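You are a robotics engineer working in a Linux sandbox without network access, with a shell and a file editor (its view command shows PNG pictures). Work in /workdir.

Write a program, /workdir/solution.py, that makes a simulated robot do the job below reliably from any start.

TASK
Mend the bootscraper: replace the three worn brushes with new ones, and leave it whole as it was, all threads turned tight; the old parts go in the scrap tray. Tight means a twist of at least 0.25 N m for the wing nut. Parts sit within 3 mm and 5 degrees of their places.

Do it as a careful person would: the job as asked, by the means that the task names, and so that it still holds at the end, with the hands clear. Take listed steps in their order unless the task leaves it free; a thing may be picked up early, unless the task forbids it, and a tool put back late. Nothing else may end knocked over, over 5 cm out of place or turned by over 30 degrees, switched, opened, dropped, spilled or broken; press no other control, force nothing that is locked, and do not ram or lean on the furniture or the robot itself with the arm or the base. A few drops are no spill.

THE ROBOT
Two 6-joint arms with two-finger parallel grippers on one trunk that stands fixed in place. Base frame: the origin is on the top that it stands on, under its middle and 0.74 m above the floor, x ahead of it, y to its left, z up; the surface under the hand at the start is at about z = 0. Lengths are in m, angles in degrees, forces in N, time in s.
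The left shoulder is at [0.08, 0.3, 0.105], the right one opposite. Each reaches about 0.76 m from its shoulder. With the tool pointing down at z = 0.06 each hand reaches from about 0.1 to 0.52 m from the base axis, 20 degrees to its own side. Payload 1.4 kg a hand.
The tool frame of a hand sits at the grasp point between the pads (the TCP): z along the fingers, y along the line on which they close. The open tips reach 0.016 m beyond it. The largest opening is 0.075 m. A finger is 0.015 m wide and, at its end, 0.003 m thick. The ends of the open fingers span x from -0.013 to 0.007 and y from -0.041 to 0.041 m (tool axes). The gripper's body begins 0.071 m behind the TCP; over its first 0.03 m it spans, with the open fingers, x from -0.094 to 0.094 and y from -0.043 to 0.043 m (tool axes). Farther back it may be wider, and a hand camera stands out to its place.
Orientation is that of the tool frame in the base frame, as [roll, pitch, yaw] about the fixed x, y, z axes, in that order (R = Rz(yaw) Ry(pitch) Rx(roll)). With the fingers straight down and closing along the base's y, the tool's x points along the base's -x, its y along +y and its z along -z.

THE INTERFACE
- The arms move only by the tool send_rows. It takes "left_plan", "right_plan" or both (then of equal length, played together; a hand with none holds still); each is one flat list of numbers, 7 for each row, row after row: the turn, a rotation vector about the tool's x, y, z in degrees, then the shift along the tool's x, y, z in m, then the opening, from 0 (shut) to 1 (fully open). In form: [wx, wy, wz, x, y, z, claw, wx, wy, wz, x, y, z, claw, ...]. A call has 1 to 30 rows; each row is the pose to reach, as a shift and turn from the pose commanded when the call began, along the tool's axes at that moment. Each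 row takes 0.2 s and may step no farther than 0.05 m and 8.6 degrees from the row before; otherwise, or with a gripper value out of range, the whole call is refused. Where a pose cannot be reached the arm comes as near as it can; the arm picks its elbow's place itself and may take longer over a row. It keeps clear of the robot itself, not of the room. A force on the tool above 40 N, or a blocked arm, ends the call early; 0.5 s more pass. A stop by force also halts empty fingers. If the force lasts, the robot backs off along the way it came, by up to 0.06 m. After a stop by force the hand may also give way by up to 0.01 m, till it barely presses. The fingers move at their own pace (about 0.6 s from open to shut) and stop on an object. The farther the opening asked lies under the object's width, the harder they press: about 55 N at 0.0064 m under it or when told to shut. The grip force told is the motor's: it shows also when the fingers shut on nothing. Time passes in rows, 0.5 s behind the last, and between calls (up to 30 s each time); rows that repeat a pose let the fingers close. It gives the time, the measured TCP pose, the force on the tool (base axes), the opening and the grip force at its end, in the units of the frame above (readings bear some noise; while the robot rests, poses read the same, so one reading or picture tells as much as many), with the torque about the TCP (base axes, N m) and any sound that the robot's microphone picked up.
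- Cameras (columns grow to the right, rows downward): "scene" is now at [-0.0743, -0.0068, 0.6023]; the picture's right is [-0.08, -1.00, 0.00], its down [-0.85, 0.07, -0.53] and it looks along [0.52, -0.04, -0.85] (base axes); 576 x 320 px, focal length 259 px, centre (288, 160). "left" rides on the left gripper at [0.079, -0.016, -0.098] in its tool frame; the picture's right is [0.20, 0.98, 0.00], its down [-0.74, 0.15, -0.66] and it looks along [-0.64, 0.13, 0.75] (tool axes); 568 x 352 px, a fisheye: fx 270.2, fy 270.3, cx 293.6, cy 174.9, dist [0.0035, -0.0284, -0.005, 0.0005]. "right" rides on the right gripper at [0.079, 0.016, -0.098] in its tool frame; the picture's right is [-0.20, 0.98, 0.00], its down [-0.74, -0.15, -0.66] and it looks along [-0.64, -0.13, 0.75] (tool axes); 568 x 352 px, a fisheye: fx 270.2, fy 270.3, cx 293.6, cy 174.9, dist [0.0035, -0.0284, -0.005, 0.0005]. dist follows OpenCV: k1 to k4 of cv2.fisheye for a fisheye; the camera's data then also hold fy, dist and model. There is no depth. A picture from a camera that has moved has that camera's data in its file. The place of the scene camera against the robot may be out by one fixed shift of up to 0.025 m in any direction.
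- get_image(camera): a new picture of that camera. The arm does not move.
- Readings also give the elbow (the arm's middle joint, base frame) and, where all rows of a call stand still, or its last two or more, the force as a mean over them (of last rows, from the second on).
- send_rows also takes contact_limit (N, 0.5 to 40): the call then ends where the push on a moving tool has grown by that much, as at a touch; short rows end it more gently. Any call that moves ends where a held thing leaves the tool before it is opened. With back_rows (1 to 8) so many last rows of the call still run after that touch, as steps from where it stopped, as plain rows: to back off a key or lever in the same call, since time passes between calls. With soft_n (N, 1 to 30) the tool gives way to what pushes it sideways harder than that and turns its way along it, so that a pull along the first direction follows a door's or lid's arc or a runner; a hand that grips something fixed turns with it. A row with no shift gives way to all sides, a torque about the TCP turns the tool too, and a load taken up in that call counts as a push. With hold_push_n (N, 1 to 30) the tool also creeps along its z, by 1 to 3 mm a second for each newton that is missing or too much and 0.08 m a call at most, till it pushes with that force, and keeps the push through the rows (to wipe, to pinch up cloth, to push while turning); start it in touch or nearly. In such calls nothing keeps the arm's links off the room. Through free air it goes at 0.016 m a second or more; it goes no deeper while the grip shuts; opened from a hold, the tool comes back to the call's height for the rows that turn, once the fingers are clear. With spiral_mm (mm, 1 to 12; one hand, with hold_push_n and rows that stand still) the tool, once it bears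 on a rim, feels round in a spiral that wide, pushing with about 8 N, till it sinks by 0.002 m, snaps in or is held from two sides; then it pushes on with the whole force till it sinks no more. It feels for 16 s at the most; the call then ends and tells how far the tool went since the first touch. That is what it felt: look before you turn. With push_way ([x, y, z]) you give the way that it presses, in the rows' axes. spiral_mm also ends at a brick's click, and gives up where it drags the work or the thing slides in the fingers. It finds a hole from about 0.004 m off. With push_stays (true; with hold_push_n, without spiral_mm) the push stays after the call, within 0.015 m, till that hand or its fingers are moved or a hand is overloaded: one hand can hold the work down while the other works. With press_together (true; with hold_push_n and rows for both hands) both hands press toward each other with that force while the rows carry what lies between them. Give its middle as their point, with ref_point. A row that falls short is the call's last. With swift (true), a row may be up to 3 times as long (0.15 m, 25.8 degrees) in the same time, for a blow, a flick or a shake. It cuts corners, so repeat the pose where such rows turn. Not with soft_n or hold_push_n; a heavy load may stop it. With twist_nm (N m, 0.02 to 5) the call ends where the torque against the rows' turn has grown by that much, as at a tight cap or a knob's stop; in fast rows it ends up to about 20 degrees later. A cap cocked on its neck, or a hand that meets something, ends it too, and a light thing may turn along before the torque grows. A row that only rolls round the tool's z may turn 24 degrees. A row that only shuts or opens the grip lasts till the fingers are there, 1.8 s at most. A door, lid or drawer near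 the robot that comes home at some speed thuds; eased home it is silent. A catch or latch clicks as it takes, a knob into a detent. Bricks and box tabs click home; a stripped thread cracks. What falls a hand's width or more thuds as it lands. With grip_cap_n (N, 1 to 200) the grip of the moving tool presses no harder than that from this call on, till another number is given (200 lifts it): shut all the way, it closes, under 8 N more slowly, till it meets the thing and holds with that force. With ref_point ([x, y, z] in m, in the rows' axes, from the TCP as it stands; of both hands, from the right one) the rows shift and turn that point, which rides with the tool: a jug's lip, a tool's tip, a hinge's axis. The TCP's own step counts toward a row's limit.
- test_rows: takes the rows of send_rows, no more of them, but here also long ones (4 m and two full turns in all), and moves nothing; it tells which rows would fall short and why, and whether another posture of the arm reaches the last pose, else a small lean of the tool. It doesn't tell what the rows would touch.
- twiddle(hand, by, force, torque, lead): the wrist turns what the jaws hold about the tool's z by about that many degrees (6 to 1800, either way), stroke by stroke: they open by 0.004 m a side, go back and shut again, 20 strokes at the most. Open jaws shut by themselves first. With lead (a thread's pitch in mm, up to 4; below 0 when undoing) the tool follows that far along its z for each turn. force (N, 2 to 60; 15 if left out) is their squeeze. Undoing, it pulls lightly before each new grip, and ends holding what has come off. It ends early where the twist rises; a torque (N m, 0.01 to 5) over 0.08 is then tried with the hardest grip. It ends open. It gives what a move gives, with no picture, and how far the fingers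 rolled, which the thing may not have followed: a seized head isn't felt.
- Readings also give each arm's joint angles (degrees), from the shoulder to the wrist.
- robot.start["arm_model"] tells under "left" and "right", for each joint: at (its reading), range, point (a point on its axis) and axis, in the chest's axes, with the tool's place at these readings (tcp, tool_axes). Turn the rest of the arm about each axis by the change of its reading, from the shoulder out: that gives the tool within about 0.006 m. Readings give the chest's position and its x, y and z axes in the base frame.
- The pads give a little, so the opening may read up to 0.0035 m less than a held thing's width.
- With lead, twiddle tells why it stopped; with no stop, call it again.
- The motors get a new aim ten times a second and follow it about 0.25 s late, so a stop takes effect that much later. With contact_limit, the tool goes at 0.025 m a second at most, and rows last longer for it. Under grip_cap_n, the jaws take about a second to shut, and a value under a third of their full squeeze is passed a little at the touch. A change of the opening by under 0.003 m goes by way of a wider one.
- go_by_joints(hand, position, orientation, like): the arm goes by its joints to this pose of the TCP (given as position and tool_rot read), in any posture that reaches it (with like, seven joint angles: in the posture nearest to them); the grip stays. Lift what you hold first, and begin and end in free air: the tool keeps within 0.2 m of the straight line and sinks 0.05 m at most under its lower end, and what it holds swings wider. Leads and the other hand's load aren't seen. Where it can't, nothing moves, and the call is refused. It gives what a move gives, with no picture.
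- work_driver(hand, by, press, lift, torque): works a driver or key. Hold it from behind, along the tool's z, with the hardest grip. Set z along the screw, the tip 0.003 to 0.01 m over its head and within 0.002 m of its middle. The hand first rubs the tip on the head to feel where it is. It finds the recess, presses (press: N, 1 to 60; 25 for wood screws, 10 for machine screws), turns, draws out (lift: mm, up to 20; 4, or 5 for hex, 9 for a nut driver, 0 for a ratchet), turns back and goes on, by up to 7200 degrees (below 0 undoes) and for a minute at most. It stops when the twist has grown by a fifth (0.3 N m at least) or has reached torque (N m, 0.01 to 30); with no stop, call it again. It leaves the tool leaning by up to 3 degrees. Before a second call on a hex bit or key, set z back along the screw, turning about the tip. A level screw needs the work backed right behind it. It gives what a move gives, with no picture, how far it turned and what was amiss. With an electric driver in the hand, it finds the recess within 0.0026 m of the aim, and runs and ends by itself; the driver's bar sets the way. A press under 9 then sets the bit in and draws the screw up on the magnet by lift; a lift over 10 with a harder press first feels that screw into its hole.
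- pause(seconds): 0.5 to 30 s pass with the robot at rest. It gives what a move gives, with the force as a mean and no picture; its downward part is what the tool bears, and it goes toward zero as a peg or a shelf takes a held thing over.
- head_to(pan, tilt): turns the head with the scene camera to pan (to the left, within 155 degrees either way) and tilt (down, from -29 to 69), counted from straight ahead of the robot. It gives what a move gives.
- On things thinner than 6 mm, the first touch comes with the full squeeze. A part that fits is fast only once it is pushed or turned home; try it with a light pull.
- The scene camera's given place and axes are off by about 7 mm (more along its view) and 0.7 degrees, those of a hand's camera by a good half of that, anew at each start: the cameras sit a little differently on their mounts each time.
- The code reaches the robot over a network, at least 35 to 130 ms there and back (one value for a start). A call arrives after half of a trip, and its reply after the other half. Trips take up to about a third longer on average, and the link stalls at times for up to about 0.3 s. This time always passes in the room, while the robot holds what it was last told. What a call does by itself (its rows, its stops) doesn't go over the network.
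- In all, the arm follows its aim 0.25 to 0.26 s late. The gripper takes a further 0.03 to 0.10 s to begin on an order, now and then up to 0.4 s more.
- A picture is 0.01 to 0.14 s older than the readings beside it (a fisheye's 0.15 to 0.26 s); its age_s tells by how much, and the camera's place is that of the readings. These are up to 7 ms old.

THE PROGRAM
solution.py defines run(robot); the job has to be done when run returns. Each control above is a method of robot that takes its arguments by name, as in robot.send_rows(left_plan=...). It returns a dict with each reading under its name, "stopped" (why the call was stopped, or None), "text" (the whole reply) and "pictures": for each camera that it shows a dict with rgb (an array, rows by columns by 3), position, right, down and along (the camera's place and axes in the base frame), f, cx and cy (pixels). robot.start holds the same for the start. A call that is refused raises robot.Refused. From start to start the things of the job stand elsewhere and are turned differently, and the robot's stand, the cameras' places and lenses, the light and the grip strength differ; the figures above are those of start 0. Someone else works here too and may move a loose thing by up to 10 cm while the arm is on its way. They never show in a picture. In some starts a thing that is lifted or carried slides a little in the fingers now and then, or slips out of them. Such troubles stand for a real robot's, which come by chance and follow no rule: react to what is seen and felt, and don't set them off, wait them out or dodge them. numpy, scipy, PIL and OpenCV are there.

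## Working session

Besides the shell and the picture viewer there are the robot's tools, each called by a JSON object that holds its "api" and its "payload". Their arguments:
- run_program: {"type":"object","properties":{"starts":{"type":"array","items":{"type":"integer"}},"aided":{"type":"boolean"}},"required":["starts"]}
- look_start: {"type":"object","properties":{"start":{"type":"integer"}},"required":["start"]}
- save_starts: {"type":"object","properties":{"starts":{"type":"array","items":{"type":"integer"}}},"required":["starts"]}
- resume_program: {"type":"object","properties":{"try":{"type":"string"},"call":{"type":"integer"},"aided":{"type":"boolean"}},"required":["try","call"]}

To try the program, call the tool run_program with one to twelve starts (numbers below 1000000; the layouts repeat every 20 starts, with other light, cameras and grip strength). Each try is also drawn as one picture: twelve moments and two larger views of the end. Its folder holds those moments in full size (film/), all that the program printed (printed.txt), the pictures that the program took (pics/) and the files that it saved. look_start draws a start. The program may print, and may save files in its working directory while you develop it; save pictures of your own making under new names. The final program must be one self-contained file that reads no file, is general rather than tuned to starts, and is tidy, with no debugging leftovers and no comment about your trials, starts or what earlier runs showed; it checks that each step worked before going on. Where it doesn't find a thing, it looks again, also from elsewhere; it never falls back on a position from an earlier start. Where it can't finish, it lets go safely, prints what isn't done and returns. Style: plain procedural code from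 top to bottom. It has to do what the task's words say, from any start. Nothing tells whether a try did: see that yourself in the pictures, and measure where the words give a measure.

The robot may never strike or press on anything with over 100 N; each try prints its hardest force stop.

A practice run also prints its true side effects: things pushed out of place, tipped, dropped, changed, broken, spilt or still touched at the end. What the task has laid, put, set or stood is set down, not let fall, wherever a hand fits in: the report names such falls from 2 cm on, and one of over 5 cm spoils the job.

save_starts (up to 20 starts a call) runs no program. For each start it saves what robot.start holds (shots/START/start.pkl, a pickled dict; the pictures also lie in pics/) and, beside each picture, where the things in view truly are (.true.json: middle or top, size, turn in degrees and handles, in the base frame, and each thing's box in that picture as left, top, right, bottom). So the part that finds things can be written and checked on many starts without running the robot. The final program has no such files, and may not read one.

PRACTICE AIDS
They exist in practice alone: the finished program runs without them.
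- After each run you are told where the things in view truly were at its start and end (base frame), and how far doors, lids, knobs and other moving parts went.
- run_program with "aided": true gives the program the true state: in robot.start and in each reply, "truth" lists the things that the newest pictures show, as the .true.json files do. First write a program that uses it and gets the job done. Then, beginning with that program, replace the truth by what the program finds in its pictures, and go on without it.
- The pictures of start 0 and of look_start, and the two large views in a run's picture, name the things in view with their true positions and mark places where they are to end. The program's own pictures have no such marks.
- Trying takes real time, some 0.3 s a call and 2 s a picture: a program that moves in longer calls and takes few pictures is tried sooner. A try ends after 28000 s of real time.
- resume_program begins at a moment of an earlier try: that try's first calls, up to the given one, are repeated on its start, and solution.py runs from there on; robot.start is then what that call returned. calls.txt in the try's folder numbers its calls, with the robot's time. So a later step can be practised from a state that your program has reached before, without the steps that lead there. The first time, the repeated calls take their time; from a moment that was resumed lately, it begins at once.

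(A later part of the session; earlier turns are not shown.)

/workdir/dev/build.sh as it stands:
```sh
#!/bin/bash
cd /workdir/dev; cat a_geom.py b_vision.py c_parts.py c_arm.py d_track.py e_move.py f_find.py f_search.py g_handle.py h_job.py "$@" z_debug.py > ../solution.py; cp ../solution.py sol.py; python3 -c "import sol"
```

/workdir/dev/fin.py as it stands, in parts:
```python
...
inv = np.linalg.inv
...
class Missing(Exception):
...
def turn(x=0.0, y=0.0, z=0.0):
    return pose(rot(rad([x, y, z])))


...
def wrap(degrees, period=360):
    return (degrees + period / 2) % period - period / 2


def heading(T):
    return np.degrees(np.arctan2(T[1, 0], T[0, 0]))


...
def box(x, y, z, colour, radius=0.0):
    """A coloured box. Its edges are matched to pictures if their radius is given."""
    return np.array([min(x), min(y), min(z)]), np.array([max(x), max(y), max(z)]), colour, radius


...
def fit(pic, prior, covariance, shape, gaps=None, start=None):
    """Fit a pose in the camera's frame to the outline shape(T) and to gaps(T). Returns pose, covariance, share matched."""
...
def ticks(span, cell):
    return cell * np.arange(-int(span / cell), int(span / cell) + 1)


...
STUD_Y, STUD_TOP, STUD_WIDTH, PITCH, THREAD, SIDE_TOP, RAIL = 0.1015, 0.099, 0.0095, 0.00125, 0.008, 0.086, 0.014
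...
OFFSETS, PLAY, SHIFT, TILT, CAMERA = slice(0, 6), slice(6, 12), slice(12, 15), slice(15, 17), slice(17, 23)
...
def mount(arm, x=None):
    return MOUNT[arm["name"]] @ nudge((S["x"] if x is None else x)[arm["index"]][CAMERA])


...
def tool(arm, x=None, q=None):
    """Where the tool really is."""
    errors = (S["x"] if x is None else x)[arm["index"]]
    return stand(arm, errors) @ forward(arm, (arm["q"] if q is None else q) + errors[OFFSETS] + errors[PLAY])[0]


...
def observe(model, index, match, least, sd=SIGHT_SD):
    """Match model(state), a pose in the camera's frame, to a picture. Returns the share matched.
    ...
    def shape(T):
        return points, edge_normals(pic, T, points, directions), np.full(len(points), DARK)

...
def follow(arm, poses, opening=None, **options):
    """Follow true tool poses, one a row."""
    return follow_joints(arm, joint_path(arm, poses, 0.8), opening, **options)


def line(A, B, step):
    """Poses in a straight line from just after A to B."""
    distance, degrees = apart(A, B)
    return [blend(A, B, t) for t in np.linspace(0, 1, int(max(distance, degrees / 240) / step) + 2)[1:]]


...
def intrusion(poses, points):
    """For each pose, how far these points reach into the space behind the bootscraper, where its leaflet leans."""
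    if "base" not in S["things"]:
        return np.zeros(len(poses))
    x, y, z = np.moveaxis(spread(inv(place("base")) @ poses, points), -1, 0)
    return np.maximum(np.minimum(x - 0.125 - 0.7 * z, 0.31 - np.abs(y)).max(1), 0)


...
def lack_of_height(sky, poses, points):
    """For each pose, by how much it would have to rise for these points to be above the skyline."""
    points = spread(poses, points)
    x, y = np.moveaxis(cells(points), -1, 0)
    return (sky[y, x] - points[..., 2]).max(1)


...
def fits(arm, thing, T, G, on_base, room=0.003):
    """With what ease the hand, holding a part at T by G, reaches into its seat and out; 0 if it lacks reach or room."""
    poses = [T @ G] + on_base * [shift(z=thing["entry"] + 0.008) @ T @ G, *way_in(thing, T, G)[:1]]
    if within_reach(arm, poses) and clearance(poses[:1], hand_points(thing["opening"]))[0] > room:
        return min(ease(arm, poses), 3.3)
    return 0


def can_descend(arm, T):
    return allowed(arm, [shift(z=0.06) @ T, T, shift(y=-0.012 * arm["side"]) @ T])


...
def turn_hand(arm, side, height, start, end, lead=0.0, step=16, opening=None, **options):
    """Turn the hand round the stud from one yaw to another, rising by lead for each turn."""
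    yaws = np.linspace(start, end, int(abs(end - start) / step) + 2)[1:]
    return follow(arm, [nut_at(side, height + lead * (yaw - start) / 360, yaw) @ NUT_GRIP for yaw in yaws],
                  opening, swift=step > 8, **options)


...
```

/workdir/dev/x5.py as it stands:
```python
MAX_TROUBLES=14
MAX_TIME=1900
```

```bash
cd /workdir/dev; sed -n 1681,2240p fin.py
```

```text
    return shift(z=0.0004 * abs(tilt)) @ G @ turn(x=tilt)


def take_hold(arm, name, G):
    """Note that the hand holds this thing. The pads square it up; the rest is as it was measured."""
    thing = S["things"][name]
    off = unnudge(inv(place(name) @ G) @ tool(arm)) * [1, 0, 1, 0, 1, 0]
    thing.update(host=arm["name"], seat=inv(G @ nudge(off)), misses=0)
    arm.update({"load": thing, "held gap": arm["gap"]})


def close_on(arm, name, G, width, play=0.004, force=200, step=0.015, press=0.0):
    """Bring the open fingers to their pose on a part, and close them on it."""
    goal = place(name) @ G
    if not go(arm, goal, step=step, press=press) and apart(tool(arm), goal)[0] > 0.004:
        go(arm, goal, press=press)
    x, y, z = (tool(arm) - goal)[:3, 3]
    if norm([x, y, max(z, 0)]) > 0.002 + play:
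        raise Trouble("the fingers did not get down beside the %s" % name)
    grip(arm, 0, force)
    if not holds(arm, width - 0.001, play):
        raise Trouble("the fingers did not close on the %s" % name)


def pick_up(name, arm, G, tilt):
    thing, T = S["things"][name], place(name)
    host, seat, grasp, entry = thing["host"], thing["seat"], tilted(G, tilt), thing["entry"] * over_base(T)
    opening = next((wide for wide in (OPEN, 0.062) if clearance([T @ grasp], hand_points(wide))[0] > 0.008), 0)
    find(arm, host or name, T @ grasp, OPEN)
    travel(arm, shift(z=thing["hover"]) @ place(name) @ grasp, max(opening, thing["opening"]))
    if host or thing["marks"]:
        check_place(arm, host or name)
    close_on(arm, name, grasp, thing["width"])
    take_hold(arm, name, G)
    lift(arm, entry)
    if thing["kind"] == "side brush" and host:
        held = thing["seat"]
        photo(arm)
        if apart(held, thing["seat"])[0] > 0.01:
            set_down(arm, host, seat, False)
            raise Trouble("the %s slid in the fingers" % name)
    if doorway(arm, tool(arm)) is not None:
        go(arm, doorway(arm, tool(arm)))


def doorway(arm, T):
    """If the load is hemmed in above T, as between the studs: the pose a step nearer where it is free."""
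    nearer = T @ shift(y=-0.04 * np.sign(T[0, 1]))
    room = clearance([shift(z=0.02) @ P for P in (T, nearer)], bulk(arm, arm["gap"]))
    return nearer if room[0] < 0.01 < room[1] else None


def lift(arm, entry):
    above = shift(z=entry + 0.015) @ tool(arm)
    go(arm, above, step=0.012)
    if tool(arm)[2, 3] < above[2, 3] - 0.012:
        name = arm["load"]["name"]
        go(arm, tool(arm))
        lose_track(name)
        raise Trouble("the %s does not come up" % name)


def free_spots(kind, arms, reserved=(), ample=0.05, cramped=False):
    """Poses on the table with room for a thing, best first: off to one hand's side, or handy for both."""
    farthest, least = (0.48, 0.01) if cramped else (0.42, 0.022)
    places = [shift(x, y) @ turn(z=yaw) for x in np.arange(0.02, 0.45, 0.02) for y in np.arange(-0.7, 0.71, 0.02)
             if all(0.18 < reach(arm, shift(x, y)) < farthest and may_work(arm, shift(x, y))
                    and not snagged(arm, shift(x, y, 0.03)) for arm in arms)
             for yaw in (0, 45, 90, 135)]
    room = clearance(places, cloud(kind["boxes"], 0.025), [*reserved, (place("base"), LEAFLET)])
    cost = -4 * np.minimum(room, ample)
    for k, T in enumerate(places):
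        far, (x, y) = max(reach(arm, T) for arm in arms), T[:2, 3]
        if len(arms) > 1:
            cost[k] += far + abs(T[0, 0]) / 20 - min(x, 0.16)
        else:
            edges = 0.12 - x, 0.2 - abs(y), abs(y) + 0.14 - abs(table_end(arms[0]["side"]))
            cost[k] += 0.4 * abs(far - 0.27) + 0.5 * np.maximum(edges, 0).sum()
    return [places[k] for k in np.argsort(cost) if room[k] > least]


def parking(arm, relay):
    """Where to put the held thing for now. Room is kept for fallen parts, handovers and the side brushes."""
    thing, both = arm["load"], list(S["arms"].values())
    reserved = [(shift(*place(name)[:2, 3]), [box((-0.13, 0.13), (-0.13, 0.13), (0, 0.04), DARK)])
                for name in loose_parts() if S["things"][name]["askew"]]
    if not relay:
        reserved += [(T, [box((-0.1, 0.1), (-0.032, 0.032), (0, 0.04), DARK)]) for T in free_spots(NEW_BRUSH, both)[:1]]
        for name in hosted("base") if thing["kind"] == "nut" else []:
            if name.endswith("side brush"):
                best = free_spots(SIDE_BRUSH, [nearer_arm(place(name))], reserved)[:1]
                reserved += [(T, SIDE_BRUSH["boxes"]) for T in best]
    users = both if relay else [arm]
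    for arms, kept, room in (users, reserved, 0.02), (users, reserved, 0.008), (users, [], 0.008), ([arm], [], 0.003):
        for T in free_spots(thing, arms, kept, cramped=room < 0.005)[:200]:
            for way in T, T @ turn(z=180):
                if fits(arm, thing, way, inv(thing["seat"]), False, room) and can_descend(arm, way @ inv(thing["seat"])):
                    return way
    raise Missing("there is no room on the table for the %s" % thing["name"])


def gauge_nut(arm, T):
    """Touch the side brush with the held nut, a little way from T, to learn how low it hangs in the fingers.

    One that hangs lower than it seemed to lie is also farther along the camera's line of sight."""
    touch = place("base") @ shift(-0.035, 0, -THREAD) @ inv(place("base")) @ T @ inv(arm["load"]["seat"])
    go(arm, shift(z=0.03) @ touch, shift(z=0.01) @ touch, step=0.012)
    go(arm, shift(z=-0.005) @ touch, step=0.005, press=1)
    lower = tool(arm)[2, 3] - touch[2, 3]
    arm["load"]["seat"] = shift(-0.7 * lower, 0, 1.1 * lower) @ arm["load"]["seat"]
    go(arm, shift(z=0.027) @ tool(arm), shift(z=0.02) @ T @ inv(arm["load"]["seat"]), step=0.012)


def is_borne(arm, goal):
    """Whether the thread bears the held nut at goal. One that has slid off beside its stud sinks on."""
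    go(arm, shift(z=-0.007) @ goal, step=0.005, press=1)
    return tool(arm)[2, 3] > goal[2, 3] - 0.0045


def feel_way(arm, places, entry, depth):
    """Lower the held part to this depth under the mouth of each of these places. Returns the first that lets it in.

    It is in if it sinks by most of that depth, counted from the mouth or from where it has come down on the rim."""
    rim = entry
    for T in places:
        goal = T @ inv(arm["load"]["seat"])
        go(arm, shift(z=entry + 0.005) @ goal, step=0.008)
        go(arm, shift(z=entry - depth) @ goal, step=max(depth / 3, 0.005), press=1)
        height = tool(arm)[2, 3] - goal[2, 3]
        sunk = min(rim, entry + 0.005) - height > max(0.65 * depth, depth - 0.008)
        if sunk and (arm["load"]["kind"] != "nut" or is_borne(arm, goal)):
            return T
        rim = max(rim, height)
        go(arm, shift(z=entry + 0.012) @ goal)
    return None


def feed_in(arm, T):
    """Feel the held part onto its stud, or slide it along its guides. Returns where it went in, or None."""
    thing, G = arm["load"], inv(arm["load"]["seat"])
    if thing["way_in"]:
        go(arm, *way_in(thing, T, G), step=0.006)
    if thing["tries"]:
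        facing = turn(z=heading(T @ G @ turn(y=180)))
        places = [shift(*apply(facing, (x / 1000, y / 1000, 0))) @ T for x, y in thing["tries"]]
        found = feel_way(arm, places, thing["entry"], min(thing["entry"], 0.012))
        if found is None:
            return None
        T = blend(T, found, 0.7)
    if thing["kind"] == "side brush":
        return feel_way(arm, [T @ shift(y=-mm / 1000) @ turn(z=yaw) for mm, yaw in PAST_RAIL], RAIL, 0.012)
    return T


def approach(arm, host, seat):
    """Carry the held thing to just above its seat, and measure both anew."""
    thing = arm["load"]
    entry = thing["entry"] * (host == "base")
    if host:
        find(arm, host, shift(z=entry) @ frame(host) @ seat @ inv(thing["seat"]))
    above = shift(z=0.045 if host == "tray" else entry + 0.018) @ frame(host) @ seat
    door = doorway(arm, above @ inv(thing["seat"]))
    travel(arm, above @ inv(thing["seat"]) if door is None else door)
    if host == "base":
        check_place(arm, host)
    elif thing["slides"]:
        photo(arm)
    if door is not None:
        go(arm, shift(z=entry + 0.018) @ frame(host) @ seat @ inv(thing["seat"]), step=0.012)
    if host and thing["kind"] == "nut":
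        gauge_nut(arm, frame(host) @ seat)


def set_down(arm, host, seat, afresh=True):
    """Lower the held thing onto the table or into its seat till it bears there, and let go."""
    thing = arm["load"]
    if afresh:
        approach(arm, host, seat)
    T, G, entry = frame(host) @ seat, inv(thing["seat"]), thing["entry"] * (host == "base")
    if host == "tray":
        found = feel_way(arm, [T @ shift(x) for x in (0, -0.013, 0.013)], 0.031, 0.031)
    else:
        found = feed_in(arm, T) if host and afresh else T
    if found is not None or not entry:
        T = T if found is None else found
        go(arm, T @ G, step=0.005, press=4)
    if thing["slides"] and tool(arm)[2, 3] > (T @ G)[2, 3] + 0.003:
        photo(arm)
    if place(thing["name"])[2, 3] > T[2, 3] + (0.022 if not entry else 0.007 if thing["tries"] else 0.005):
        thing["misses"] += 1
        go(arm, shift(z=entry + 0.025) @ T @ G, step=0.012)
        raise Trouble("the %s did not go down into its place" % thing["name"])
    let_go(arm)
    if host:
        thing.update(host=host, seat=seat)
    go(arm, shift(z=thing["hover"]) @ tool(arm), step=0.015)
    if entry and thing["slides"]:
        check_seat(arm, thing["name"])


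def check_seat(arm, name):
    """Make sure that a brush has stayed down and straight in its seat."""
    pic = photo(arm)
    see(pic, "base", 0.75)
    T, share = measure(pic, name, np.r_[0.003, 0.003, 0.005, 0.04, 0.04, 0.03])
    distance, degrees = apart(T, place(name))
    if share > 0.7 and (distance > 0.006 or degrees > 5):
        lose_track(name)
        raise Trouble("the %s sits askew" % name)


def let_go(arm):
    """Stop pressing, then open the fingers a little."""
    thing, arm["load"] = arm["load"], None
    put(thing["name"], flat(place(thing["name"])), 0.003, 3)
    go(arm, shift(z=0.0005) @ tool(arm))
    grip(arm, thing["width"] + 0.012)


def wing_grip(roll, way):
    """The tool's pose on a nut's wing tips, this far round from its top; way 1 has the camera on the outside."""
    return shift(z=0.014) @ turn(x=roll) @ grip_pose(dict(middle=0, height=-0.003), 0, -90 * way * np.sign(roll), 0)


def other_grips(thing):
    """Poses of the tool on a part that lies any side up, and the width there; those nearest to its top come first."""
    for roll in 0, 90, -90, 180:
        y, z = apply(turn(x=-roll), corners_of(thing))[:, 1:].T
        y = y[z > z.max() - 0.015]
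        face = dict(middle=(y.min() + y.max()) / 2, height=z.max() - 0.011)
        for lean, x in ((lean, x) for lean in (0, 15, 30, -20) for x in np.array([0, 0.3, -0.3]) * size_of(thing)[2]):
            for yaw in 0, 180:
                yield turn(x=roll) @ grip_pose(face, x, yaw, lean), np.ptp(y)
        if thing["kind"] == "nut" and not roll:
            yield from ((wing_grip(side * degrees, way), 0.04) for degrees in (60, 68, 45, 95, 80, 110, 125, 15)
                        for side in (1, -1) for way in (1, -1))


def pick_up_askew(name):
    """Take hold of a part that lies askew, wherever the hand finds room; after misses, in other ways."""
    thing, T = S["things"][name], place(name)
    arms = sorted(S["arms"].values(), key=lambda arm: reach(arm, T))
    grips = [(G, width, tilt) for tilt in (0, 15, -15, 30, -30) for G, width in other_grips(thing)]
    if thing["misses"] > 1:
        np.random.default_rng(thing["misses"]).shuffle(grips)
    for G, width, tilt in grips:
        poses = [shift(z=rise) @ T @ G @ turn(x=tilt) for rise in np.arange(0, 0.009, 0.001)]
        for opening in (min(width + 0.024, OPEN), min(width + 0.012, OPEN)) if poses[0][2, 2] < -0.5 else ():
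            free = ((clearance(poses, hand_points(opening, 0.02), TABLE_TOP) > -0.001)
                    & (clearance(poses, hand_points(opening, 0), TABLE_TOP) > 0.003)
                    & (clearance(poses, BODY, TABLE_TOP) > 0.012))
            grasp = poses[free.argmax()]
            for arm in arms if free.any() else ():
                if has_access(arm, grasp):
                    travel(arm, grasp @ shift(z=-0.04), opening)
                    close_on(arm, name, inv(T) @ grasp, width, 0.011, 14 if thing["kind"] == "nut" else 200, 0.005, 1)
                    return take_hold(arm, name, G)
    near = {other: apart(place(other), T)[0] for other in loose_parts() if not S["things"][other]["askew"]}
    if over_base(T) or min(near.values(), default=1) > 0.22:
        raise Missing("no hand can take hold of the %s where it lies" % name)
    bring(min(near, key=near.get))
    raise Trouble("the %s was hemmed in" % name)


def has_access(arm, T):
    """Whether the hand gets to T and away again, along its fingers as well as upwards."""
    poses = [shift(z=0.04) @ T @ shift(z=-0.04), T @ shift(z=-0.04), T, shift(z=0.04) @ T]
    return not intrusion([T], BODY)[0] and within_reach(arm, poses) and allowed(arm, poses) and way_to(arm, poses[1])


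def stand_up(arm):
    """Put the held part on the table as nearly upright as the hand can turn it, and let it settle.

    A nut that would fall back is laid flat instead, where the hand has room to take it by the wing tips."""
    thing, opening = arm["load"], min(arm["gap"] + 0.012, OPEN)
    places = free_spots(thing, [arm], (), 0.1)[:300] + free_spots(thing, [arm], cramped=True)[:50]
    places = np.reshape([T @ turn(z=yaw) for T in places for yaw in (0, 180)], (-1, 4, 4))
    points, nut = hand_points(opening), thing["kind"] == "nut"
    for roll in sorted([*range(-30, 31, 5), 90, -90] if nut else range(-180, 180, 5), key=abs):
        lie = shift(z=-apply(turn(x=roll), corners_of(thing))[:, 2].min()) @ turn(x=roll)
        grasp = lie @ inv(thing["seat"])
        if grasp[2, 2] > -0.3 or apply(grasp, points)[:, 2].min() < 0.001 or apply(grasp, BODY)[:, 2].min() < 0.015:
            continue
        grasps = [grasp] + [turn(z=yaw) @ lie @ wing_grip(-60 * np.sign(roll), 1)
                            for yaw in (-20, 20) if nut and abs(roll) == 90]
        room = np.min([clearance(places @ G, np.r_[points, points - [0, 0, 0.04]]) for G in grasps], 0)
        both_ways = np.minimum(room.reshape(-1, 2).min(1), 0.015).repeat(2)
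        for k in np.argsort(-both_ways - np.minimum(room, 0.03), kind="stable"):
            T, out = places[k] @ grasp, rad(bearing(arm, places[k]))
            if (room[k] > 0.008 and abs(T[:2, 2] @ [np.cos(out), np.sin(out)]) < 0.4
                    and within_reach(arm, places[k] @ grasps) and all(has_access(arm, G) for G in places[k] @ grasps)):
                travel(arm, shift(z=0.03) @ T)
                go(arm, T, step=0.006, press=1)
                lose_track(thing["name"])
                go(arm, tool(arm))
                grip(arm, opening)
                update(S["robot"].pause(seconds=1.5))
                go(arm, T @ shift(z=-0.015), step=0.003)
                return go(arm, T @ shift(z=-0.04), shift(z=0.04) @ T @ shift(z=-0.04), step=0.015)
    raise Missing("there is no room on the table for the %s" % thing["name"])


def bring(name, host=None, seats=()):
    """Carry a part to one of these seats, or to a free spot; by way of the table if no hand reaches both ends."""
    thing = S["things"][name]
    seats = ways_round(thing, seats)
    for _ in range(16):
        try:
            if thing["lost"]:
                search(name)
            if thing["host"] not in SIDE:
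                pick_up_askew(name) if thing["askew"] else pick_up(name, *choose_grip(name, host, seats))
            arm = S["arms"][thing["host"]]
            if thing["askew"]:
                stand_up(arm)
                continue
            for seat in seats if thing["misses"] < 2 else ():
                if fits(arm, thing, frame(host) @ seat, inv(thing["seat"]), host == "base"):
                    return set_down(arm, host, seat)
            set_down(arm, None, parking(arm, bool(seats) and not thing["misses"]))
            if not seats:
                return None
        except Trouble as trouble:
            if thing["host"] not in SIDE:
                thing["misses"] += 1
                if thing["askew"] or thing["misses"] > 3:
                    lose_track(name)
            recover(trouble)
    raise Missing("the %s could not be brought to its place" % name)


def recover(trouble):
    """Free an empty hand that is down among the things."""
    print("Trying again:", trouble)
    doubt("base", 0.002, 0.7)
    for arm in S["arms"].values():
        if not arm["load"] and not arm["home"]:
            grip(arm, max(arm["gap"] + 0.01, 0.052))
            go(arm, shift(z=np.clip(0.1 - tool(arm)[2, 3], 0.025, 0.06)) @ tool(arm))
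        if not arm["home"]:
            settle(arm)


# ---------------------------------------------------------------- the wing nuts

NUT_GRIP = grip_pose(NUT, 0, 0, 10)


def nut_at(side, height, yaw):
    """The pose of a nut this far up its stud, with its wings along yaw."""
    return shift(*(place("base") @ NUT_SEATS[side])[:3, 3] + [0, 0, height]) @ turn(z=yaw)


def turn_hand(arm, side, height, start, end, lead=0.0, step=16, opening=None, **options):
    """Turn the hand round the stud from one yaw to another, rising by lead for each turn."""
    yaws = np.linspace(start, end, int(abs(end - start) / step) + 2)[1:]
    return follow(arm, [nut_at(side, height + lead * (yaw - start) / 360, yaw) @ NUT_GRIP for yaw in yaws],
                  opening, swift=step > 8, **options)


def grip_nut(side, height):
    """Take a nut on its stud by the hub, with the nearer hand. Returns the arm and the yaw of the wings."""
    arm = nearer_arm(nut_at(side, 0, 0))
    out = bearing(arm, nut_at(side, 0, 0))
    yaw = out + wrap(heading(place(side + " wing nut")) - out, 180)
    for _ in range(7):
        try:
            find(arm, "base", nut_at(side, height, out) @ NUT_GRIP, OPEN)
            travel(arm, nut_at(side, height + NUT["hover"], yaw) @ NUT_GRIP)
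            check_place(arm, "base")
            go(arm, nut_at(side, height, yaw) @ NUT_GRIP, step=0.01)
            grip(arm, 0)
            if holds(arm, NUT["width"] - 0.001):
                return arm, yaw
            if height and holds(arm, STUD_WIDTH, 0.002):
                lose_track(side + " wing nut")
                break
            yaw = out + wrap(yaw + 60 - out, 180)
            raise Trouble("the fingers did not close on the hub of the %s wing nut" % side)
        except Trouble as trouble:
            recover(trouble)
    raise Trouble("the %s wing nut cannot be gripped on its stud" % side)


def regrip(arm, side, height, start, end, look):
    """Open, turn back by half a turn and close on the hub again."""
    grip(arm, OPEN)
    turn_hand(arm, side, height, start, end)
    if look:
        doubt("base", 0.001, 0.3)
        see(photo(arm), "base", 0.75)
        go(arm, nut_at(side, height, end) @ NUT_GRIP)
    grip(arm, 0)
    return holds(arm, NUT["width"] - 0.001)


def unscrew(side):
    """Undo a nut by half turns under a light pull, till it comes up in the fingers."""
    name, height = side + " wing nut", 0.0
    S["things"][name]["tight"] = False
    arm, yaw = grip_nut(side, height)
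    out = bearing(arm, nut_at(side, 0, 0))
    for stroke in range(24):
        before = tool(arm)[2, 3]
        turn_hand(arm, side, height, yaw, out + 90, PITCH, 16 if stroke else 8, press=-4 if stroke else 0)
        height = min(height + PITCH * (out + 90 - yaw) / 360, THREAD)
        S["things"][name]["seat"] = inv(place("base")) @ nut_at(side, height, out + 90)
        if tool(arm)[2, 3] > before + 0.0035:
            S["things"][name].update(host=arm["name"], seat=inv(NUT_GRIP), misses=0)
            arm.update({"load": S["things"][name], "held gap": arm["gap"]})
            return lift(arm, NUT["entry"])
        yaw = out - 90
        if not regrip(arm, side, height, out + 90, yaw, stroke % 3 == 0):
            recover(Trouble("the fingers missed the hub of the " + name))
            arm, yaw = grip_nut(side, height)
    raise Missing("the %s does not come off" % name)


def tighten(side):
    """Run a nut down by half turns under a light push. Returns whether the twist stopped the hand at the thread's end."""
    name, height = side + " wing nut", THREAD
    arm, yaw = grip_nut(side, height)
    out = bearing(arm, nut_at(side, 0, 0))
    for stroke in range(24):
        stopped = turn_hand(arm, side, height, yaw, out - 90, PITCH, 16 if height > PITCH else 6.5, press=2, twist_nm=0.4)
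        end = out + wrap(heading(tool(arm) @ turn(y=180)) - out)
        height = max(height + PITCH * (end - yaw) / 360, 0)
        S["things"][name]["seat"] = inv(place("base")) @ nut_at(side, height, end)
        if stopped:
            follow(arm, [nut_at(side, height, end - more) @ NUT_GRIP for more in (3, 6, 9, 9)])
            twist = arm["moment"][2]
            go(arm, tool(arm))
            if twist > 0.45:
                break
        yaw = end + 180 if end < out - 80 else end
        if not regrip(arm, side, height, end, yaw, stroke % 3 == 0):
            recover(Trouble("the fingers missed the hub of the " + name))
            arm, yaw = grip_nut(side, height)
    else:
        height = THREAD
    grip(arm, OPEN)
    go(arm, shift(z=0.03) @ tool(arm))
    return height < THREAD / 2


def take_off_nut(side):
    """Undo a nut and put it aside. If it falls where no hand gets at it, that is seen to once the base is bare."""
    name = side + " wing nut"
    try:
        unscrew(side)
    except Trouble as trouble:
        recover(trouble)
    if S["things"][name]["host"] == "base":
        raise Missing("the %s could not be undone" % name)
    try:
        bring(name)
    except Missing as why:
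        if S["things"][name]["host"] in SIDE:
            raise
        print("For later:", why)
        lose_track(name)


def put_on_nut(side):
    """Set a nut on its stud and turn it tight. If it does not run down, take it off and begin again."""
    name, stud = side + " wing nut", place("base") @ NUT_SEATS[side]
    for _ in range(3):
        bring(name, "base", [inv(place("base")) @ nut_at(side, THREAD, bearing(nearer_arm(stud), stud) + 20)])
        try:
            if tighten(side):
                S["things"][name]["tight"] = True
                return
            unscrew(side)
        except Trouble as trouble:
            if S["things"][name]["host"] == "base":
                lose_track(name)
            recover(trouble)
    raise Missing("the %s does not get tight" % name)


# ---------------------------------------------------------------- the job

def left_to_do():
    """The steps of the job that are not done, in words."""
    goals = {"worn brush": "tray", "new brush": "base", "side brush": "base"}
    steps = ["the %s is not %s" % (name, "in the tray" if goals[thing["kind"]] == "tray" else "on the base")
             for name, thing in S["things"].items() if thing["host"] != goals.get(thing["kind"], thing["host"])]
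    steps += ["the %s is not tightened" % name for name, thing in S["things"].items()
              if thing["kind"] == "nut" and not thing["tight"]]
    return steps or ["no brush is replaced"]


def withdraw(arm):
    """Put down what the hand still holds, on a free spot or else where it is, and move the hand out of the way."""
    for step in stand_up, lower_load, go_home:
        try:
            if arm["load"] or step is go_home:
                step(arm)
        except (Trouble, Missing, S["robot"].Refused) as why:
            print("The %s hand is hindered:" % arm["name"], why)


def lower_load(arm):
    """Lower the held thing till it bears on whatever is under it, and let go."""
    lowest = apply(tool(arm), bulk(arm, arm["gap"]))[:, 2].min()
    go(arm, shift(z=-lowest) @ tool(arm), step=0.01, contact_limit=8)
    let_go(arm)
    go(arm, shift(z=0.05) @ tool(arm))


def take_off_sides():
    for side in "right", "left":
        if side + " wing nut" in hosted("base"):
            take_off_nut(side)
        if side + " side brush" in hosted("base"):
            bring(side + " side brush")


def assemble():
    """Fetch what has fallen, and put the new brushes, the side brushes and the nuts on the bare base."""
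    for name in [name for name, thing in S["things"].items() if thing["lost"]]:
        bring(name)
    for seat in SOLE_SEATS[::-1]:
        loose = [name for name in hosted(None) if name.startswith("new brush")]
        bring(min(loose, key=lambda name: norm(place(name)[:2, 3])), "base", [seat])
    for side in "left", "right":
        bring(side + " side brush", "base", [SIDE_SEATS[side]])
        put_on_nut(side)


def assemble_again(why):
    """If a nut has fallen in among the brushes, take them all off to get at it, and begin again."""
    fallen = [name for name in hosted(None) if S["things"][name]["kind"] == "nut" and over_base(place(name))]
    if not fallen or any(arm["load"] for arm in S["arms"].values()):
        raise why
    recover(why)
    for name in fallen:
        lose_track(name)
    take_off_sides()
    for name in hosted("base"):
        bring(name)
    assemble()


def run(robot):
    begin(robot)
    try:
        survey()
        take_off_sides()
        for k, seat in enumerate(TRAY_SEATS):
            bring("worn brush %d" % (k + 1), "tray", [seat])
        try:
            assemble()
        except Missing as why:
            assemble_again(why)
        print("Done: the new brushes are in, both wing nuts are tight, and the worn brushes are in the tray.")
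    except (Trouble, Missing, robot.Refused) as why:
        print("Stopped, because %s. Not done: %s." % (why, "; ".join(left_to_do())))
    for arm in sorted(S["arms"].values(), key=lambda arm: not arm["load"]):
        withdraw(arm)
```

```bash
cd /workdir/dev; cat final.py; grep -n "def honeycomb" -B3 c_parts.py | head; tail -3 b_vision.py; grep -n "stopped = follow(arm, \[T for" -B3 -A5 e_move.py
```

```text
"""Build the final file: the sources without their debug lines."""
import re
s=''.join(open(f).read() for f in 'a_geom.py b_vision.py c_parts.py c_arm.py d_track.py e_move.py f_find.py f_search.py g_handle.py h_job.py'.split())
s=''.join(l for l in s.splitlines(True) if not l.rstrip().endswith('#D'))
i=s.index('def choose_grip_logged'); j=s.index('def recover(')
s=s[:i]+s[j:]
s=s.replace('pick_up(*choose_grip_logged(name, host, seats))','pick_up(name, *choose_grip(name, host, seats))').replace('def pick_up(arm, name, G, tilt)','def pick_up(name, arm, G, tilt)')
s=re.sub(r'\n{4,}','\n\n\n',s).rstrip()+'\n'
assert 'log(' not in s.replace('np.log(','') and 'note_' not in s
open('/workdir/dev/fin.py','w').write(s)
1:def honeycomb(spacing, stretch):
        found.append((score[i], poses[sample(tint, np.array([pixels(pic, X) for X in tips])).sum(1).argmax()]))
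        score[np.hypot(x - x[i], y - y[i]) < 0.02] = 0
    return found
147-
148-def go(arm, *goals, step=0.02, **options):
149-    """Go straight from pose to pose."""
150:    stopped = follow(arm, [T for A, B in zip((tool(arm), *goals), goals) for T in line(A, B, step)], **options)
151-    log("    off", (1000 * (tool(arm) - goals[-1])[:3, 3]).round(1), np.degrees(rotvec(tool(arm)[:3, :3] @ goals[-1][:3, :3].T)).round(1))  #D
152-    return stopped
153-
154-
155-def grip(arm, opening, force=200):
```

```bash
cd /workdir/dev; python3 - <<'E'
s=open('final.py').read()
s=s.replace("s=re.sub(r'\\n{4,}'", """s=s.replace('    return found\\ndef honeycomb','    return found\\n\\n\\ndef honeycomb')
a='    stopped = follow(arm, [T for A, B in zip((tool(arm), *goals), goals) for T in line(A, B, step)], **options)\\n    return stopped\\n'
assert a in s
s=s.replace(a,'    return follow(arm, [T for A, B in zip((tool(arm), *goals), goals) for T in line(A, B, step)], **options)\\n')
s=re.sub(r'\\n{4,}'""")
open('final.py','w').write(s)
E
python3 - <<'E'
# move honeycomb under the parts heading
s=open('/workdir/dev/c_parts.py').read()
print(s[:900])
E
python3 final.py; python3 -c "import fin; print('ok')"; awk 'length>120{print FILENAME": "FNR": "length}' fin.py; python3 -m pyflakes fin.py 2>&1 | head
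```

```text
def honeycomb(spacing, stretch):
    """Evenly spread points, in the order of ever wider ellipses that are this much longer in x."""
    points = [(spacing * (i + j % 2 / 2), 0.85 * spacing * j) for j in range(-2, 3) for i in range(-4, 5)]
    return sorted(points, key=lambda point: np.hypot(point[0] / stretch, point[1]))


# ---------------------------------------------------------------- the parts
# Each part has x along its length, and its origin under its middle or its hole.
# boxes, solids: its shape             sharp: whether its outline always shows
# marks: what to search for            least: the score at which it counts as spotted
# period: the turn after which it looks the same
# entry: how far it sinks into its seat
# way_in: shifts (mm), roll and pitch on its way there, which let the seat's sides guide it
# tries: shifts (mm, ahead of the hand and to its left) for feeling it
ok
fin.py: 314: 123
fin.py: 396: 121
fin.py: 445: 121
fin.py: 516: 121
fin.py: 773: 122
fin.py: 1108: 121
fin.py: 1140: 121
fin.py: 1202: 121
fin.py: 1496: 121
fin.py: 1778: 121
fin.py: 2101: 122
fin.py: 2106: 122
python3.13: No module named pyflakes
```

```bash
cd /workdir/dev; mkdir -p old/v13; cp *.py old/v13/; python3 - <<'E'
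s=open('c_parts.py').read()
i=s.index('# ---------------------------------------------------------------- the parts')
h=s[:i].rstrip()+'\n'
open('c_parts.py','w').write('\n\n'+s[i:])
g=open('a_geom.py').read()
print(repr(g[-300:]))
open('a_geom.py','w').write(g.rstrip()+'\n\n\n'+h+'\n\n')
f=open('final.py').read()
f=f.replace("s=s.replace('    return found\\ndef honeycomb','    return found\\n\\n\\ndef honeycomb')\n","")
open('final.py','w').write(f)
E
python3 final.py; python3 -c "import fin; print('ok')"; awk 'length>120{print FNR": "$0}' fin.py; grep -n "def honeycomb" -B5 -A8 fin.py; grep -n "the parts$" -B4 fin.py
```

```text
'def blend(A, B, t):\n    return pose(A[:3, :3] @ rot(t * rotvec(A[:3, :3].T @ B[:3, :3])), A[:3, 3] + t * (B[:3, 3] - A[:3, 3]))\n\n\ndef apart(A, B):\n    """Distance in m and angle in degrees between two poses."""\n    return norm(A[:3, 3] - B[:3, 3]), np.degrees(norm(rotvec(A[:3, :3].T @ B[:3, :3])))\n\n'
ok
320:     """Fit a pose in the camera's frame to the outline shape(T) and to gaps(T). Returns pose, covariance, share matched."""
402:     """Where upright wing nuts stand, best first: a dark bore in a bright ring, and two wing tips that mirror the sky."""
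445: TRAY = dict(kind="tray", sharp=True, period=90, least=0.2, marks=[box((-0.11, 0.11), (-0.11, 0.11), (0.004, 0.03), RED)],
516:         q = np.array([out * arm["axes"][0][2], 25, 76, 79, 90, wrap(heading(T @ turn(y=180)) - out) * arm["axes"][5][2]])
773:     return observe(lambda x: inv(mount(arm, x)), arm["index"][CAMERA], lambda *prior: fit(pic, *prior, shape), 0.7) >= 0.7
1108:     """Poses from above A to above B, as low as is safe, with this share of the turn done at via. Returns cost, poses."""
1140:         vias = [(A + T)[:2, 3] / 2 + (x, y) for x in ticks(0.19, 0.06) for y in ticks(0.19, 0.06)] + [A[:2, 3], T[:2, 3]]
1202:     return (0.15 < reach(arm, T) < 0.55 and lack_of_height(sky, [T], points)[0] < 0.005 and not intrusion([T], points)[0]
1496:     for kept, samples, scale in [(60, 200, 1)] * 4 + [(30, 300, 0.5)] * 4 + [(10, 800, 0.25)] * 4 + [(3, 2500, 0.1)] * 5:
1778:                 if fits(arm, thing, way, inv(thing["seat"]), False, room) and can_descend(arm, way @ inv(thing["seat"])):
2101:     """Run a nut down by half turns under a light push. Returns whether the twist stopped the hand at the thread's end."""
2106:         stopped = turn_hand(arm, side, height, yaw, out - 90, PITCH, 16 if height > PITCH else 6.5, press=2, twist_nm=0.4)
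96-def apart(A, B):
97-    """Distance in m and angle in degrees between two poses."""
98-    return norm(A[:3, 3] - B[:3, 3]), np.degrees(norm(rotvec(A[:3, :3].T @ B[:3, :3])))
99-
100-
101:def honeycomb(spacing, stretch):
102-    """Evenly spread points, in the order of ever wider ellipses that are this much longer in x."""
103-    points = [(spacing * (i + j % 2 / 2), 0.85 * spacing * j) for j in range(-2, 3) for i in range(-4, 5)]
104-    return sorted(points, key=lambda point: np.hypot(point[0] / stretch, point[1]))
105-
106-
107-# ---------------------------------------------------------------- pictures
108-
109-TABLE, GREY, WOOD, BLUE, GREEN, TUFTS, RED, DARK, BROWN, WORN, STEEL, UNKNOWN = range(12)
420-        score[np.hypot(x - x[i], y - y[i]) < 0.02] = 0
421-    return found
422-
423-
424:# ---------------------------------------------------------------- the parts
```

```bash
cd /workdir/dev; python3 - <<'E'
import glob
srcs='a_geom.py b_vision.py c_parts.py c_arm.py d_track.py e_move.py f_find.py f_search.py g_handle.py h_job.py'.split()
def sub(a,b):
    n=0
    for f in srcs:
        s=open(f).read()
        if a in s:
            n+=s.count(a); open(f,'w').write(s.replace(a,b))
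    assert n==1,(a,n)
sub('"""Fit a pose in the camera\'s frame to the outline shape(T) and to gaps(T). Returns pose, covariance, share matched."""',
    '"""Fit a pose in the camera\'s frame to the outline shape(T) and gaps(T). Returns pose, covariance, share matched."""')
sub('"""Where upright wing nuts stand, best first: a dark bore in a bright ring, and two wing tips that mirror the sky."""',
    '"""Where upright wing nuts stand, best first: a dark bore in a bright ring, and wing tips that mirror the sky."""')
sub('TRAY = dict(kind="tray", sharp=True, period=90, least=0.2, marks=[box(','TRAY = dict(kind="tray", sharp=True, period=90, least=0.2,\n            marks=[box(')
sub('''        q = np.array([out * arm["axes"][0][2], 25, 76, 79, 90, wrap(heading(T @ turn(y=180)) - out) * arm["axes"][5][2]])''',
    '''        roll = wrap(heading(T @ turn(y=180)) - out)
        q = np.array([out * arm["axes"][0][2], 25, 76, 79, 90, roll * arm["axes"][5][2]])''')
sub('''    return observe(lambda x: inv(mount(arm, x)), arm["index"][CAMERA], lambda *prior: fit(pic, *prior, shape), 0.7) >= 0.7''',
    '''    share = observe(lambda x: inv(mount(arm, x)), arm["index"][CAMERA], lambda *prior: fit(pic, *prior, shape), 0.7)
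    return share >= 0.7''')
sub('"""Poses from above A to above B, as low as is safe, with this share of the turn done at via. Returns cost, poses."""',
    '"""The cost and poses of a way from above A to above B, as low as is safe, with this share of the turn by via."""')
sub('''        vias = [(A + T)[:2, 3] / 2 + (x, y) for x in ticks(0.19, 0.06) for y in ticks(0.19, 0.06)] + [A[:2, 3], T[:2, 3]]''',
    '''        vias = [(A + T)[:2, 3] / 2 + (x, y) for x in ticks(0.19, 0.06) for y in ticks(0.19, 0.06)]
        vias += [A[:2, 3], T[:2, 3]]''')
sub('''lack_of_height(sky, [T], points)[0] < 0.005 and not intrusion([T], points)[0]
            and wrist_room''','''lack_of_height(sky, [T], points)[0] < 0.005
            and not intrusion([T], points)[0] and wrist_room''')
sub('''    for kept, samples, scale in [(60, 200, 1)] * 4 + [(30, 300, 0.5)] * 4 + [(10, 800, 0.25)] * 4 + [(3, 2500, 0.1)] * 5:''',
    '''    rounds = [(60, 200, 1)] * 4 + [(30, 300, 0.5)] * 4 + [(10, 800, 0.25)] * 4 + [(3, 2500, 0.1)] * 5
    for kept, samples, scale in rounds:''')
sub('''                if fits(arm, thing, way, inv(thing["seat"]), False, room) and can_descend(arm, way @ inv(thing["seat"])):''',
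    '''                if fits(arm, thing, way, G, False, room) and can_descend(arm, way @ G):''')
sub('''    users = both if relay else [arm]''','''    users, G = both if relay else [arm], inv(thing["seat"])''')
sub('"""Run a nut down by half turns under a light push. Returns whether the twist stopped the hand at the thread\'s end."""',
    '"""Run a nut down by half turns under a light push. Returns whether it got tight at the thread\'s end."""')
sub('''        stopped = turn_hand(arm, side, height, yaw, out - 90, PITCH, 16 if height > PITCH else 6.5, press=2, twist_nm=0.4)''',
    '''        step = 16 if height > PITCH else 6.5
        stopped = turn_hand(arm, side, height, yaw, out - 90, PITCH, step, press=2, twist_nm=0.4)''')
E
grep -n "^def parking" -A24 g_handle.py; python3 final.py; python3 -c "import fin; print('ok')"; awk 'length>120{print FNR": "$0}' fin.py; cat mocks.sh
```

```text
170:def parking(arm, relay):
171-    """Where to put the held thing for now. Room is kept for fallen parts, handovers and the side brushes."""
172-    thing, both = arm["load"], list(S["arms"].values())
173-    reserved = [(shift(*place(name)[:2, 3]), [box((-0.13, 0.13), (-0.13, 0.13), (0, 0.04), DARK)])
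174-                for name in loose_parts() if S["things"][name]["askew"]]
175-    if not relay:
176-        reserved += [(T, [box((-0.1, 0.1), (-0.032, 0.032), (0, 0.04), DARK)]) for T in free_spots(NEW_BRUSH, both)[:1]]
177-        for name in hosted("base") if thing["kind"] == "nut" else []:
178-            if name.endswith("side brush"):
179-                best = free_spots(SIDE_BRUSH, [nearer_arm(place(name))], reserved)[:1]
180-                reserved += [(T, SIDE_BRUSH["boxes"]) for T in best]
181-    users, G = both if relay else [arm], inv(thing["seat"])
182-    for arms, kept, room in (users, reserved, 0.02), (users, reserved, 0.008), (users, [], 0.008), ([arm], [], 0.003):
183-        for T in free_spots(thing, arms, kept, cramped=room < 0.005)[:200]:
184-            for way in T, T @ turn(z=180):
185-                if fits(arm, thing, way, G, False, room) and can_descend(arm, way @ G):
186-                    log("  PARK", thing["name"], (1000 * way[:2, 3]).round(), "room", room)  #D
187-                    return way
188-    raise Missing("there is no room on the table for the %s" % thing["name"])
189-
190-
191-def gauge_nut(arm, T):
192-    """Touch the side brush with the held nut, a little way from T, to learn how low it hangs in the fingers.
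193-
194-    One that hangs lower than it seemed to lie is also farther along the camera's line of sight."""
ok
#!/bin/bash
# mocks.sh seed "a b c" "d e f"
cd /workdir/dev; (OMP_NUM_THREADS=1 python3 mock.py $1 $2 > /tmp/a.txt 2>&1 &  OMP_NUM_THREADS=1 python3 mock.py $1 $3 > /tmp/b.txt 2>&1; wait); cat /tmp/a.txt /tmp/b.txt
```

```bash
cd /workdir/dev; ./build.sh x5.py; time timeout 500 ./mocks.sh 3 "0" "5" | tail -12 | cut -c1-200; python3 final.py; cp fin.py ../solution.py; cd ..; python3 -c "import solution; print(solution.run)"; rm -rf __pycache__
```

```text
Done: the new brushes are in, both wing nuts are tight, and the worn brushes are in the tray.
start 0 t 607 cpu 67 leaf 36 elbow 4 q2 41 lack [-0.0, -0.0, -0.0] close [] | rs:r15 ls:r15 wb:r10 wb:r10 wb:r10 nb:l10 nb:r10 nb:l10 nb:r10 nb:l20 ls:r15 lw:r15 rs:r15 rw:r10 rw(30,-60) rs(18,-54) lw
Done: the new brushes are in, both wing nuts are tight, and the worn brushes are in the tray.
start 5 t 579 cpu 58 leaf 32 elbow 1 q2 41 lack [-0.0, -0.0, -0.0] close [] | rs:r15 ls:l15 wb:r10 wb:r10 wb:r10 nb:l10 nb:r10 nb:l10 nb:l10 ls:l15 lw:l10 rs:r15 rw:r10 rw(16,-46) rs(12,-56) lw(36,34)
<function run at 0x7f7d63ad6480>
real	1m7.054s
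user	2m4.101s
sys	0m0.559s
```

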